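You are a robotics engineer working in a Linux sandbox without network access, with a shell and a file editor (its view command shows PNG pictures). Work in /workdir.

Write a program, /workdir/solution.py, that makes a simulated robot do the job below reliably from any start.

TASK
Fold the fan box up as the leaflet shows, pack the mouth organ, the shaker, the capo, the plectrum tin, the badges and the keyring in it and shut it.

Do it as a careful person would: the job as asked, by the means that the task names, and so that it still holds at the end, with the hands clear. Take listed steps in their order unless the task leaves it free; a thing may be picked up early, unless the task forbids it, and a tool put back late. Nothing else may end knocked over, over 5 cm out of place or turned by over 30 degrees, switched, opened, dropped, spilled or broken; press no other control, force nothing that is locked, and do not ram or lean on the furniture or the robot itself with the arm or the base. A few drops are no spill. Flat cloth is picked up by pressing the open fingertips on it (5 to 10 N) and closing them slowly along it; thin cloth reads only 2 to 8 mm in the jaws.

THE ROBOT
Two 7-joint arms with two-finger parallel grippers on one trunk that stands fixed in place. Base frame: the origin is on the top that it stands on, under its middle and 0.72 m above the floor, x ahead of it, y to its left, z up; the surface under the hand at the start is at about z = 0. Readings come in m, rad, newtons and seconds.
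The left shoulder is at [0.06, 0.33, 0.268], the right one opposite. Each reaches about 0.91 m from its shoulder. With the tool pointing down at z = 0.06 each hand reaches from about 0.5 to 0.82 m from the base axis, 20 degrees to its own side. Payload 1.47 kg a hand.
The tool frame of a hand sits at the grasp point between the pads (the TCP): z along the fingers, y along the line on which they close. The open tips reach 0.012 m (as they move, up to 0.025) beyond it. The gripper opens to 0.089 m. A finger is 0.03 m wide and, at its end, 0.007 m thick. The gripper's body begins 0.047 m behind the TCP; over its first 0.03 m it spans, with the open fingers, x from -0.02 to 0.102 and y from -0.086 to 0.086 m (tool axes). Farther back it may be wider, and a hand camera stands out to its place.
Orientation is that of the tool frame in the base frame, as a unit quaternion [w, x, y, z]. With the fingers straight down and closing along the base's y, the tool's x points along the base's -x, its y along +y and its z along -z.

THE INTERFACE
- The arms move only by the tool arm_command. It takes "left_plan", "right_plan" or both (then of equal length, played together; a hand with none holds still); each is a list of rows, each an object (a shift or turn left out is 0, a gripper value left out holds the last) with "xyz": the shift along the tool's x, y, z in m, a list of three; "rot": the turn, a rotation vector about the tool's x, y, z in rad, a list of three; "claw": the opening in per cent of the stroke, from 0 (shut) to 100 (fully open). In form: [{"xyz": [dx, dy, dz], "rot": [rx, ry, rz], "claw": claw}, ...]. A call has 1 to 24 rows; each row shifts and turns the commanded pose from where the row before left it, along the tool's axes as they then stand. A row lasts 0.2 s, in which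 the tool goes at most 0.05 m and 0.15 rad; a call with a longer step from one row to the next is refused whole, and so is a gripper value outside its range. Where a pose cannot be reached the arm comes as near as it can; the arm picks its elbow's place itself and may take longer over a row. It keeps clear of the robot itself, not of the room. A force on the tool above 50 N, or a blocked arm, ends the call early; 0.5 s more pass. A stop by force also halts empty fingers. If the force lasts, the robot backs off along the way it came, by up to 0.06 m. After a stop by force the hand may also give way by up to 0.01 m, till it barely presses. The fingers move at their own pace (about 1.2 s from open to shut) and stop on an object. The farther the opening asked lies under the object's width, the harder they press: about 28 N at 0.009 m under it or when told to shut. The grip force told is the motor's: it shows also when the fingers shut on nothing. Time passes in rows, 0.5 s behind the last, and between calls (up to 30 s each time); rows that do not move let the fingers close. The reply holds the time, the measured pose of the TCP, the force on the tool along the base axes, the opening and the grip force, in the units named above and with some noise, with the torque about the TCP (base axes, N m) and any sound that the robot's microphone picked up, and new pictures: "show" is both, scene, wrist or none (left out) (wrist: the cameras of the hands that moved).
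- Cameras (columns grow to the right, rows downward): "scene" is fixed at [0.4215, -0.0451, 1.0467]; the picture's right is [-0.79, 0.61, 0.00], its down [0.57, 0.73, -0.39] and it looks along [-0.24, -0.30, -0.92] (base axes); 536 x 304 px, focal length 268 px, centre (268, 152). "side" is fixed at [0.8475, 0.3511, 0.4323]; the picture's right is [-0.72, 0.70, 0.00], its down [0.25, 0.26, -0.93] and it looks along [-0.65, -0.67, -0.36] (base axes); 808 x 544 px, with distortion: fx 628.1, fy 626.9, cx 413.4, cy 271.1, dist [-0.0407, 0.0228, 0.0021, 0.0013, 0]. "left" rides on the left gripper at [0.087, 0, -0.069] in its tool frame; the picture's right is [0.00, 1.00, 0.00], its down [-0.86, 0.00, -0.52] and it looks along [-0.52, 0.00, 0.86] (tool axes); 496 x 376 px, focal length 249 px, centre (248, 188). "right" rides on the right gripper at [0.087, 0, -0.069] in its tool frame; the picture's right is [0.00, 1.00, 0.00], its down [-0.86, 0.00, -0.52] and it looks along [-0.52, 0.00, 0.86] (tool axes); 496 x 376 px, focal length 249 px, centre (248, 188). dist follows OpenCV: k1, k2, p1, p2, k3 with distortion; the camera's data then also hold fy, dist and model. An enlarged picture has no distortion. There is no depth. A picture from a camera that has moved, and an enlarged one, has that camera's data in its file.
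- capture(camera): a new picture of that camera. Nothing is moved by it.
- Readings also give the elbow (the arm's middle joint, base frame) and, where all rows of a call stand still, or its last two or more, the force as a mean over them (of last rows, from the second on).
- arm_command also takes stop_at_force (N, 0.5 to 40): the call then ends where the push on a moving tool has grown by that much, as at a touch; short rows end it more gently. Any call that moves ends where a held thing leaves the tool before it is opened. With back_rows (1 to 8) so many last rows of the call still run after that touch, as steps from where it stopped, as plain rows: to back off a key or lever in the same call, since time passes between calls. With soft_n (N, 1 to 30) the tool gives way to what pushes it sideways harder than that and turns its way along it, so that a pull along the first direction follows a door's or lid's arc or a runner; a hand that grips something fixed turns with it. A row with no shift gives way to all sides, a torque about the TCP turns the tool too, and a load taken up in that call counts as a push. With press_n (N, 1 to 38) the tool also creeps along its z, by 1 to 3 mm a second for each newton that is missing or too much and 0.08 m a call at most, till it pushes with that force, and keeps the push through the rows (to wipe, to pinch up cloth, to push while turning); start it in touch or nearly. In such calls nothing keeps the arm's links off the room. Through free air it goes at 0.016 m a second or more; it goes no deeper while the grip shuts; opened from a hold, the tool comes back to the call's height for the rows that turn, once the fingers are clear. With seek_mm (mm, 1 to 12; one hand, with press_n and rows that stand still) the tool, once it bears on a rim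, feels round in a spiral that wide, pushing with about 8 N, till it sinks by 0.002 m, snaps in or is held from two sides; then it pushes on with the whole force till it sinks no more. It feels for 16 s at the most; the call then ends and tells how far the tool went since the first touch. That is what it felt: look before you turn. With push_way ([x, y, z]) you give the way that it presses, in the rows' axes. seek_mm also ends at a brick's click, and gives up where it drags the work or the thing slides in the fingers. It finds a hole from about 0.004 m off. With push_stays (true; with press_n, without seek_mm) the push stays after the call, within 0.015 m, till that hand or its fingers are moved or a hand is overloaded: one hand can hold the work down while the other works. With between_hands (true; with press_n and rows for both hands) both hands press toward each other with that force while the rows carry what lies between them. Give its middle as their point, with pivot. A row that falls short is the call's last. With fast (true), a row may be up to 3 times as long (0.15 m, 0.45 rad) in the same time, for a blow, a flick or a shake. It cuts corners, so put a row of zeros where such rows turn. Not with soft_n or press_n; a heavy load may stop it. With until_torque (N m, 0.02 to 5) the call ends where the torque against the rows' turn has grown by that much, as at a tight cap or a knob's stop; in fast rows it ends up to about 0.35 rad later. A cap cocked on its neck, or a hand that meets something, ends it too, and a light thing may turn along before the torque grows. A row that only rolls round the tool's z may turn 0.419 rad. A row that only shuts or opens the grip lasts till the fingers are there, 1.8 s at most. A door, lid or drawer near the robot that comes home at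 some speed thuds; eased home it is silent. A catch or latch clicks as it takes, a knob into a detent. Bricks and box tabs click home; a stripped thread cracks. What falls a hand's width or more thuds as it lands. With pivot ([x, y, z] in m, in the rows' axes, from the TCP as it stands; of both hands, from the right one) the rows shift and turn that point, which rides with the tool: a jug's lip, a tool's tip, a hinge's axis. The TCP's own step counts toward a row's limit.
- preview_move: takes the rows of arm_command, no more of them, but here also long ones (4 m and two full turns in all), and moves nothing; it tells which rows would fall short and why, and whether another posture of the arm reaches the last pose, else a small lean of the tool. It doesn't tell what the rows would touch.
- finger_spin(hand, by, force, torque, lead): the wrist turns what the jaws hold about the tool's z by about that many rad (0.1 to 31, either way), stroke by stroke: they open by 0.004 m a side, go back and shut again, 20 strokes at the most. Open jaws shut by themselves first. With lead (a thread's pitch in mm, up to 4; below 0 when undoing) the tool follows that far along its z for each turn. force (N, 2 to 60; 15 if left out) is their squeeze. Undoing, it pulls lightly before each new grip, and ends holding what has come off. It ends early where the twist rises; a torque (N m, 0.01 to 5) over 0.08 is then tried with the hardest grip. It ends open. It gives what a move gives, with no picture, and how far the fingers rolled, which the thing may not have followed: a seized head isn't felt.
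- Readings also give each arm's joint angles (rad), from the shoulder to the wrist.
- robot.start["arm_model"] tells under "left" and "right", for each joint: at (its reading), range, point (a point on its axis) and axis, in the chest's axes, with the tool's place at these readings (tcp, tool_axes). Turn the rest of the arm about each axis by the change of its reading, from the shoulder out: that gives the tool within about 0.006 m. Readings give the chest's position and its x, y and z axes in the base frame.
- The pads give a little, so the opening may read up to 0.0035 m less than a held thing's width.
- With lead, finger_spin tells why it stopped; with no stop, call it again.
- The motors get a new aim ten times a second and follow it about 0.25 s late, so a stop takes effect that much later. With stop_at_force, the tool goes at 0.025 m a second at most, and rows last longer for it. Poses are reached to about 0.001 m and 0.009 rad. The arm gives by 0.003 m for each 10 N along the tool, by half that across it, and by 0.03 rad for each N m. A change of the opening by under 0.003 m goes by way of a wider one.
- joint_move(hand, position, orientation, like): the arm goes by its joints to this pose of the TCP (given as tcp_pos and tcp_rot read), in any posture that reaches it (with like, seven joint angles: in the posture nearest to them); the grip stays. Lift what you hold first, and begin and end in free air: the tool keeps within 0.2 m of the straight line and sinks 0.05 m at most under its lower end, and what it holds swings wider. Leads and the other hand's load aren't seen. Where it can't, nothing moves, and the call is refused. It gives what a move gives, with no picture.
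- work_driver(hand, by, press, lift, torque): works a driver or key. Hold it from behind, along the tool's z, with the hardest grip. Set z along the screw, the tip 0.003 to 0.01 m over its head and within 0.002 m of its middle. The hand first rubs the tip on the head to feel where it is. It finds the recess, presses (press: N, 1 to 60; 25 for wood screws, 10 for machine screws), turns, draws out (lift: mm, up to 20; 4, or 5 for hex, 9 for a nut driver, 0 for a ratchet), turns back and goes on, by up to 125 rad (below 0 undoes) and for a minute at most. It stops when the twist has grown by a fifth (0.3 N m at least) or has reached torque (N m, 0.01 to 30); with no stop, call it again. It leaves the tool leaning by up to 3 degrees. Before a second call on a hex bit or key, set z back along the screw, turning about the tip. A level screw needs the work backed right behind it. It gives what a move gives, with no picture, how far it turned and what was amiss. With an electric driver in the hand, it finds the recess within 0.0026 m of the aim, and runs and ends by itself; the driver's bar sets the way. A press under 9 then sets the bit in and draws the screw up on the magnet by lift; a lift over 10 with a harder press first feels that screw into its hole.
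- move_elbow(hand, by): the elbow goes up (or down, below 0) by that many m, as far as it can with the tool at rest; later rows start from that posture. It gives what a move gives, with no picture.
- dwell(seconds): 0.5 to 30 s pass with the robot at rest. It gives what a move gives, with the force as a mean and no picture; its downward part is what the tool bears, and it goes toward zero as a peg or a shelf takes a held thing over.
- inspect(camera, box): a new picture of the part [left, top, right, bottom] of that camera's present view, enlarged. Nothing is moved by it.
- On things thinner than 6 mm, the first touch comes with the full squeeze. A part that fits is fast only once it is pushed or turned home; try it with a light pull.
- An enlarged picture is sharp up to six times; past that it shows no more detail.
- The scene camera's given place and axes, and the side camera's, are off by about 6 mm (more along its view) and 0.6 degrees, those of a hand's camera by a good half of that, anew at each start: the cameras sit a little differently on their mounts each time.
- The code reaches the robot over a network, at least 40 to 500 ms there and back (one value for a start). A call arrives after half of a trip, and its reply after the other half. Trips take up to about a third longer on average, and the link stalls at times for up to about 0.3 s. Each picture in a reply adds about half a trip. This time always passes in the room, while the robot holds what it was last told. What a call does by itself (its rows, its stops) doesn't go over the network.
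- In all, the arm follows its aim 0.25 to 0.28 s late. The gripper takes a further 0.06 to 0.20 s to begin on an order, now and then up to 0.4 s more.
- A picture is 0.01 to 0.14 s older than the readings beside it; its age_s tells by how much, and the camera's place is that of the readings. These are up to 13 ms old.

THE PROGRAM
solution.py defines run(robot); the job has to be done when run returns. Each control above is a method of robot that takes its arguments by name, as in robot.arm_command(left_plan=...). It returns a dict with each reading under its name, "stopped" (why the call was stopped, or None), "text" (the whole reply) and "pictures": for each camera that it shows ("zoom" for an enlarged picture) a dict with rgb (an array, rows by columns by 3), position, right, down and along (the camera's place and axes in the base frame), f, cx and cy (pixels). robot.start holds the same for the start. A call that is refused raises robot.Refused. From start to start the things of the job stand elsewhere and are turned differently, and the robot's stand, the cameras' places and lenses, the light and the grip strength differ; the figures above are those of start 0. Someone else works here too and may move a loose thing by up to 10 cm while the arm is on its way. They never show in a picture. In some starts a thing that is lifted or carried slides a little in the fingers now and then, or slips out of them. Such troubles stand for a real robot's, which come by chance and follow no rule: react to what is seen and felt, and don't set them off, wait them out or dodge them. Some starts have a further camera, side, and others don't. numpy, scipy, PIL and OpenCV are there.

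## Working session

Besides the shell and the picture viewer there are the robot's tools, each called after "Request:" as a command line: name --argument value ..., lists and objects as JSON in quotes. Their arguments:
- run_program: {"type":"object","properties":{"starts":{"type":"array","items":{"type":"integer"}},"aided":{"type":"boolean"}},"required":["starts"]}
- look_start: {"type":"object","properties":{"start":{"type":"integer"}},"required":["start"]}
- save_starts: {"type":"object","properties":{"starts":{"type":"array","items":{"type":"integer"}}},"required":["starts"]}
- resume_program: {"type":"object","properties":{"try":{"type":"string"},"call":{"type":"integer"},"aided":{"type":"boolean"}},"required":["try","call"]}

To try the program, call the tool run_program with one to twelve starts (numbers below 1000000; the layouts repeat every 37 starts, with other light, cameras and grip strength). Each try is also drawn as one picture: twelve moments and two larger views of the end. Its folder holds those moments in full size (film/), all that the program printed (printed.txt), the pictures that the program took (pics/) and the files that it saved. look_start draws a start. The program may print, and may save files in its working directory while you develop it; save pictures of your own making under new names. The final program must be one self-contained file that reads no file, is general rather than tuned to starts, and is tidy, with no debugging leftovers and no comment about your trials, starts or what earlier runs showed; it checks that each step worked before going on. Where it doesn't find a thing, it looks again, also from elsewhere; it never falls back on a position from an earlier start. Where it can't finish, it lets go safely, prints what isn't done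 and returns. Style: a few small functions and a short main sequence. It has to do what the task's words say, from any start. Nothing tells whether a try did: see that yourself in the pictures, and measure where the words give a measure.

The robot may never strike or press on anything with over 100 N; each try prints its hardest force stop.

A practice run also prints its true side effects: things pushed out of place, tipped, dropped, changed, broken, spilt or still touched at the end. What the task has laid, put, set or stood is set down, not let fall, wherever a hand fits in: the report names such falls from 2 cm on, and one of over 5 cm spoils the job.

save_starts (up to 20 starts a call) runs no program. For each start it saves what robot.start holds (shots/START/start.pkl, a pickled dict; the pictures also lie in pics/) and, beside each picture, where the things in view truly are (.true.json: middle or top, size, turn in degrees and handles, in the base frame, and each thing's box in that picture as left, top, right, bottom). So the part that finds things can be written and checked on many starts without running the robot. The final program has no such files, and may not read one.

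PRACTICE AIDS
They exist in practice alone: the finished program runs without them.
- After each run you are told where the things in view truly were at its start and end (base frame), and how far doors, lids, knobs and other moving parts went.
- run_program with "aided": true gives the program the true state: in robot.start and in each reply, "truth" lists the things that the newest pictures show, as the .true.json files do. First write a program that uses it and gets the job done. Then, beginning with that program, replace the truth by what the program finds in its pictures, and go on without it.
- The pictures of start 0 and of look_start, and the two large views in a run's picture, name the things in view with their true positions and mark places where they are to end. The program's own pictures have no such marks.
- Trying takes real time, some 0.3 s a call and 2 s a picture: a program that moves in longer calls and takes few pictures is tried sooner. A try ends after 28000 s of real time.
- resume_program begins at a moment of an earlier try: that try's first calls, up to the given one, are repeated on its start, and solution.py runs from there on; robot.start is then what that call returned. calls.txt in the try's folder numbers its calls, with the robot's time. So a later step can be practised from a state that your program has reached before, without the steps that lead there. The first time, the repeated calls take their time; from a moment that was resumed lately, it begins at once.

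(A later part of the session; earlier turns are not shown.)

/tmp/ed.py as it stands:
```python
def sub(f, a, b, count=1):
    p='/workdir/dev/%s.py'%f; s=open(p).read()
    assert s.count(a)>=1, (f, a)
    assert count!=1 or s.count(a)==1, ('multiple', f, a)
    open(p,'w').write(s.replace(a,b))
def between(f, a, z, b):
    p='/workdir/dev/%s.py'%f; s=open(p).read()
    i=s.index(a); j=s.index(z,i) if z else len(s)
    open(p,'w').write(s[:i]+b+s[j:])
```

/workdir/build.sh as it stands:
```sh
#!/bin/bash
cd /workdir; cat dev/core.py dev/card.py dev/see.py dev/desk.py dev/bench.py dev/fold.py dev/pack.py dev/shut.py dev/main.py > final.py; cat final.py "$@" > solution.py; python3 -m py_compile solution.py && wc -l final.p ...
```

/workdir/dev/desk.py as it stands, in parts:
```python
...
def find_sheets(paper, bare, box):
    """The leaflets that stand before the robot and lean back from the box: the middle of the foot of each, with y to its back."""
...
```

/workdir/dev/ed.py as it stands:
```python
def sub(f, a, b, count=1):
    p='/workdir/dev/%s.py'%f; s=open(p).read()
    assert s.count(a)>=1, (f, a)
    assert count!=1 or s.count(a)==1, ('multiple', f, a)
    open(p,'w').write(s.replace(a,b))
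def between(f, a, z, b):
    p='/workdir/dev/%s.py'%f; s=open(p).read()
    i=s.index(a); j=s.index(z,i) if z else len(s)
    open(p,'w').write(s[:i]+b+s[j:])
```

View /tmp/m.png

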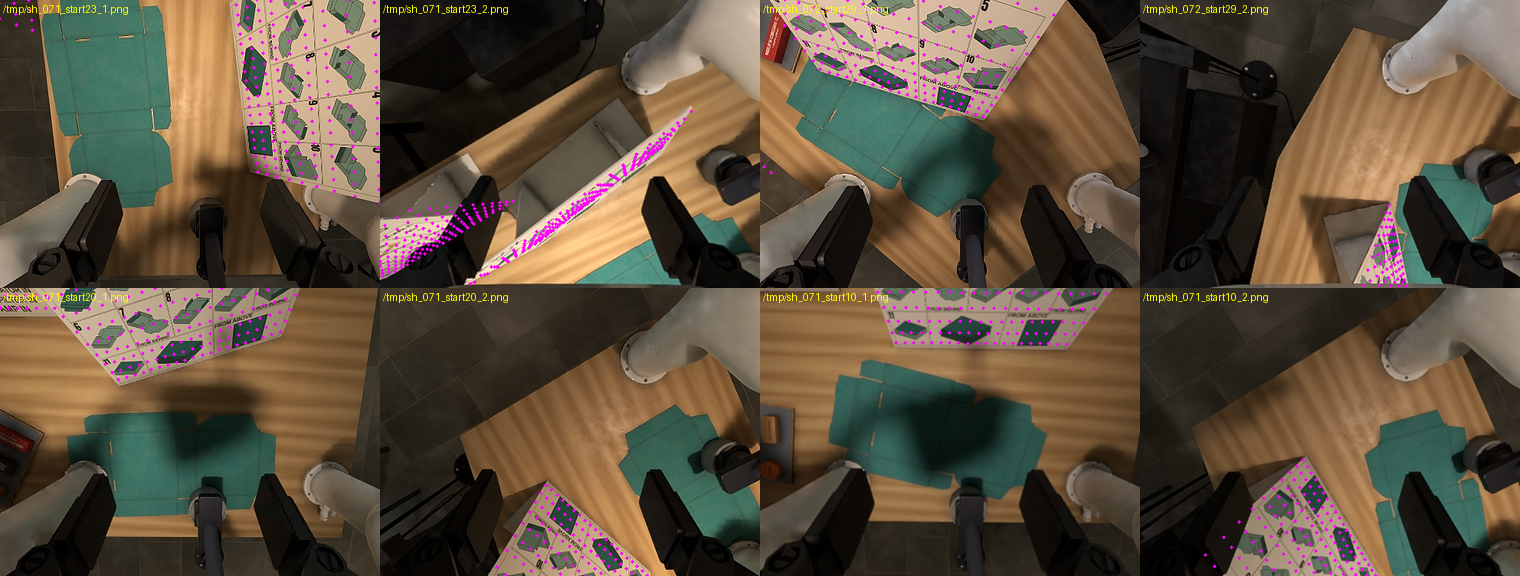

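```bash
cd /workdir && cat dev/desk.py && cat /tmp/t10.py
```

```text
# ---------------------------------------------------------------- seeing the desk and the things on it

WOOD, GREY, GLARE = np.array([0.27, -0.43]), np.array([0.06, -0.08]), np.log(248)
Item = namedtuple('Item', 'name size corner chroma slot')
ITEMS = [Item('mouth organ', (0.104, 0.03, 0.022), 0.001, (1.05, -0.25), (-0.057, 0.028, 90)),
         Item('shaker', (0.07, 0.034, 0.02), 0.005, (0.37, -0.48), (-0.002, -0.037, 90)),
         Item('capo', (0.074, 0.032, 0.017), 0.001, (0.16, -0.17), (-0.007, 0.043, 90)),
         Item('plectrum tin', (0.06, 0.035, 0.016), 0.005, (0.28, -1.15), (0.052, -0.04, 90)),
         Item('badges', (0.048, 0.048, 0.018), 0.024, (0.67, -0.85), (0.05, 0.036, 0)),
         Item('keyring', (0.046, 0.038, 0.019), 0.001, (0.14, -0.19), (-0.055, -0.052, 90))]
BOARD, STAND = (0.25, 0.21, 0.008), (0.42, 0.19)
SHEET = np.array([(x, z / 2, z) for x in np.linspace(-0.205, 0.205, 20) for z in np.linspace(0.015, 0.26, 10)])


def chroma(colour):
    return colour[..., ::2] - colour[..., 1:2]


def colour_cast(views, box):
    """How the wood round the flat blank looks to a camera, where it does not glare, against how it looks in plain light."""
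    ring = box.placed(EDGES + 0.02 * NORMALS, EDGE_PANEL)[None]
    colours = np.vstack([sample(view.colour, pixels)[view.sees(pixels)] for view in views for pixels in [view.project(ring)]])
    casts = chroma(colours[colours.max(1) < GLARE]) - WOOD
    return np.median(np.vstack([casts[np.linalg.norm(casts, axis=1) < 0.18], np.zeros((9, 2))]), 0)


def edge_turns(image):
    """For each pixel, the way its edge runs, as cosine and sine of twice the angle; weak edges count less."""
    dx, dy = (np.atleast_3d(cv2.Sobel(image, cv2.CV_32F, *order)) / 8 for order in ((1, 0), (0, 1)))
    return np.stack([(dx * dx - dy * dy).sum(2), (2 * dx * dy).sum(2)], 2) / ((dx * dx + dy * dy).sum(2, keepdims=True) + 0.005)


def rectangle(size, corner, yaw, steps):
    """How deep the points of a square grid lie in a rectangle with round corners."""
    beyond = abs(grid(steps, steps) @ turn(Z, yaw))[..., :2] - np.array(size[:2]) / 2 + corner
    return corner - np.linalg.norm(beyond.clip(0), axis=2) - beyond.max(2).clip(None, 0)


def mean_under(image, stencil):
    weight = np.linalg.norm(np.atleast_3d(stencil), axis=2).sum()
    return cv2.matchTemplate(image.astype(np.float32), (stencil / weight).astype(np.float32), cv2.TM_CCORR)


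def best_match(scores, points):
    """The highest of the scores, which are given for each turn, and the frame at which it is reached."""
    yaw = max(scores, key=lambda yaw: scores[yaw].max())
    i, j = np.add(np.unravel_index(scores[yaw].argmax(), scores[yaw].shape), (len(points) - len(scores[yaw])) // 2)
    return scores[yaw].max(), Frame(*points[i, j, :2], yaw)


def find_item(view, desk, item, near, reach, bottom, cell=0.0015):
    """How well, and where within reach of the point near, the item's outline and colour fit the view best."""
    k = int(np.hypot(*item.size[:2]) / 2 / cell) + 3
    inner, outer = (np.arange(-n, n + 1) * cell for n in (k, k + int(reach / cell)))
    points = grid(near[0] + outer, near[1] + outer, bottom + item.size[2])
    pixels = view.project(points)
    colour, tint = sample(view.colour, pixels), item.chroma - GREY
    clear = view.sees(pixels) & (desk.depth(np.maximum(desk.top, desk.board), points) > -0.01)
    seen = chroma(cv2.blur(colour, (2, 2))) - view.lens.cast - GREY
    off = seen - np.clip(seen @ tint / (tint @ tint), 0.6, 1.4)[..., None] * tint
    edges, alike = edge_turns(colour) * clear[..., None], np.exp(-np.sum(off ** 2, 2) / (0.022 + 0.03 * tint @ tint)) * clear
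    scores = {}
    for yaw in range(0, 180 if item.size[0] > item.size[1] else 1, 3):
        depth = rectangle(item.size, item.corner, yaw, inner) / cell
        rim = edge_turns(depth.astype(np.float32)) * np.exp(-2.2 * depth ** 2)[..., None]
        scores[yaw] = mean_under(edges, rim) * (0.25 + 0.75 * mean_under(alike, abs(depth - 3) < 1.7))
    return best_match(scores, points)


def find_board(wood, other):
    """A patch of the board's size with wood all round it."""
    depths = {yaw: rectangle(BOARD, 0, yaw, np.arange(-36, 37) * CELL) for yaw in range(0, 180, 3)}
    score, board = best_match({yaw: mean_under(other, depth > 0) * mean_under(wood, abs(depth + 0.012) < 0.008)
                               for yaw, depth in depths.items()}, DESK)
    if score < 0.4:
        raise Trouble('the board with the gifts is not to be seen')
    return board


def find_sheets(paper, bare, box):
    """The leaflets that stand before the robot and lean back from the box: the middle of the foot of each, with y to its back."""
    steps, scores = np.arange(-48, 49) * CELL, {}
    middles = DESK[48:-48, 48:-48]
    for yaw in range(0, 360, 2):
        x, y, _ = np.moveaxis(grid(steps, steps) @ turn(Z, yaw), 2, 0)
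        foot, near = (abs(x) < STAND[0] / 2) & (abs(y - 0.02) < 0.02), (abs(x) < 0.235) & (abs(y) < 0.025)
        scores[yaw] = mean_under(paper, foot) * mean_under(bare, near & ~foot) * ((middles - box.c) @ turn(Z, yaw) @ Y > 0)
    while (found := best_match(scores, DESK))[0] > 0.45:
        print('sheet', found)
        yield found[1]
        scores = {yaw: score * (np.linalg.norm(middles - found[1].point(0.1 * Y), axis=2) > 0.36) for yaw, score in scores.items()}


def signed_distance(mask):
    """How deep each cell lies in the mask; below zero outside it."""
    inside, outside = (cv2.distanceTransform(m.astype(np.uint8), cv2.DIST_L2, 5) for m in (mask, ~mask))
    return CELL * (np.minimum(inside, 200) - np.minimum(outside, 200))


def patches(mask, narrowest, area):
    """The outlines, in cells, of the mask's larger parts."""
    solid = cv2.morphologyEx(mask.astype(np.uint8), cv2.MORPH_OPEN, np.ones([round(narrowest / CELL)] * 2, np.uint8))
    return [c for c in cv2.findContours(solid, cv2.RETR_EXTERNAL, cv2.CHAIN_APPROX_NONE)[0] if cv2.contourArea(c) * CELL ** 2 > area]


def filled(outlines):
    return cv2.drawContours(np.zeros(DESK.shape[:2], np.uint8), outlines, -1, 1, cv2.FILLED) > 0


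def wood_light(views):
    """Which spots the views show at all, and how bright they show them as wood."""
    seen, light = np.zeros(DESK.shape[:2], bool), np.zeros(DESK.shape[:2])
    for view in views:
        pixels = view.project(DESK)
        colour, near = sample(cv2.blur(view.colour, (3, 3)), pixels), view.sees(pixels) & (DESK[..., 0] < view.camera()[0][0] + 0.48)
        wood = np.linalg.norm(chroma(colour) - view.lens.cast - WOOD, axis=2) < 0.15
        seen, light = seen | near, np.maximum(light, near * wood * np.exp(colour[..., 1]))
    return seen, light


def desk_top(light):
    """How deep each spot lies in the outline of the wood; the well-lit wood tells how far that reaches."""
    lit = filled(patches(light > 0.45 * np.percentile(light[light > 0], 75), 0.025, 0.03))
    rows, columns = (np.flatnonzero(lit.sum(axis) * CELL > 0.08) for axis in (1, 0))
    within = np.zeros_like(lit)
    within[rows[0]:rows[-1] + 1, columns[0]:columns[-1] + 1] = True
    return signed_distance(filled([cv2.convexHull(np.vstack(patches(within & (light > 0), 0.015, 0.002)))]))


def pale(view, level):
    """The spots at which the view shows something as bright as this level, other than card."""
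    pixels = view.project(DESK)
    return view.sees(pixels) & (sample(view.teal, pixels) < 0.1) & (sample(view.colour, pixels)[..., 1] > np.log(level))


class Desk:
    """How deep each spot lies in the desk's top, in the gift board, and in the board or anything else that stands there."""

    def __init__(self, views, box):
        seen, light = wood_light(views)
        other = seen & (light == 0) & (cdist(DESK.reshape(-1, 3), box.points()[::2]).min(1).reshape(seen.shape) > 0.02)
        board = find_board(light > 0, other)
        self.top, self.middle_of_board = desk_top(light), board.c
        self.board = signed_distance((abs(board.local(DESK)) < np.array(BOARD) / 2).all(2))
        self.across = (X, Y)[np.ptp(DESK[self.top > 0], axis=0)[:2].argmin()]
        paper = np.any([pale(view, 0.6 * np.median(light[light > 0])) for view in views], 0) & (light == 0) & (self.board < -0.01)
        sheets = list(find_sheets(paper, ~paper & ~other & seen & (self.top > 0), box))
        stands = [(abs(sheet.local(DESK)[..., :2] - (0, STAND[1] / 2)) < np.array(STAND) / 2).all(2) for sheet in sheets]
        things = filled(patches(other & (self.top > 0.015) & (self.board < -0.03), 0.02, 0.008))
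        self.taken = signed_distance(np.any([self.board > 0, things, *stands], 0))
        self.sheet_balls = np.array([[*p, 0.017] for sheet in sheets for p in sheet.point(SHEET)]).reshape(-1, 4)
        self.board_balls = np.array([[*p, 0.033] for p in DESK[::7, ::7][self.board[::7, ::7] > 0.01]])

    @staticmethod
    def depth(field, points):
        """How deep the points lie in the top, the board or what is taken."""
        cells = np.round((np.asarray(points) - DESK[0, 0])[..., :2] / CELL).astype(int).clip(0, np.array(field.shape) - 1)
        return field[cells[..., 0], cells[..., 1]]
exec(open('/workdir/dev/t_top.py').read().split("if __name__")[0])
fs=[]
for run in sys.argv[1:]:
    n=int(run.split('start')[1]); print(run,[(k,(np.array(t['centre'][:2])+turn(Z,t['yaw'])[:2,1]*-0.0965).round(3),t['yaw']%360) for k,t in truth_of(n%37).items() if k in ('box leaflet','patch chart')])
    b,views=survey_views(run); d=Desk(views,b.box)
    if len(d.sheet_balls):
      for k in (1,2):
        v=views[k]; im=v.picture['rgb'].copy()
        for p in v.project(d.sheet_balls[:,:3]): cv2.circle(im,tuple(int(x) for x in p.clip(-99,999)),2,(255,0,255),-1)
        fs.append('/tmp/sh_%s_%d.png'%(run,k)); cv2.imwrite(fs[-1],im[...,::-1])
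os.system('python3 /workdir/montage.py /tmp/m.png 4 380 '+' '.join(fs[:8]))
```

```bash
cd /workdir && python3 - <<'E'
exec(open('/tmp/ed.py').read())
sub('desk',"& (light == 0) & (self.board < -0.01)\n        sheets = list(find_sheets(paper, ~paper","& (light == 0) & (self.board < -0.01)\n        sheets = list(find_sheets(paper & (self.top > 0), ~paper")
E
./build.sh dev/trace.py; time OMP_NUM_THREADS=1 python3 /tmp/t10.py 071_start23 072_start29 071_start{20,10,22,7,9} 074_start{34,28,33,30,27,31,32,35,36,22}
```

```text
1753 final.py
071_start23 [('box leaflet', array([ 0.302, -0.069]), 184.0)]
sheet (np.float32(0.8880716), (0.325, -0.090, 190))
sheet (np.float32(0.5916541), (0.725, -0.185, 182))
072_start29 [('box leaflet', array([0.323, 0.164]), 253.0)]
sheet (np.float32(0.80176485), (0.320, 0.165, 254))
071_start20 [('box leaflet', array([0.38 , 0.025]), 287.0)]
sheet (np.float32(0.8807265), (0.385, 0.025, 286))
sheet (np.float32(0.5011149), (0.485, 0.565, 272))
071_start10 [('box leaflet', array([ 0.408, -0.025]), 270.0)]
sheet (np.float32(0.842185), (0.410, -0.025, 270))
sheet (np.float32(0.6623981), (0.535, 0.515, 270))
071_start22 [('box leaflet', array([0.43 , 0.079]), 271.0)]
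sheet (np.float32(0.84202665), (0.430, 0.075, 272))
sheet (np.float32(0.7304506), (0.535, 0.515, 270))
071_start7 []
071_start9 []
074_start34 []
sheet (np.float32(0.798179), (0.470, -0.250, 270))
sheet (np.float32(0.71059257), (0.535, 0.200, 272))
074_start28 []
074_start33 []
074_start30 []
074_start27 []
074_start31 []
074_start32 []
074_start35 []
074_start36 []
074_start22 [('box leaflet', array([0.43 , 0.079]), 271.0)]
sheet (np.float32(0.83904594), (0.430, 0.075, 272))
sheet (np.float32(0.7408718), (0.535, 0.515, 272))
real	0m39.378s
user	0m32.498s
sys	0m6.625s
```

```bash
cd /workdir && python3 - <<'E'
exec(open('/tmp/ed.py').read())
sub('desk',"        print('sheet', found)\n","")
E
./build.sh dev/trace.py; mkdir -p keep/075 && cp dev/*.py keep/075/
```

```text
1752 final.py
```

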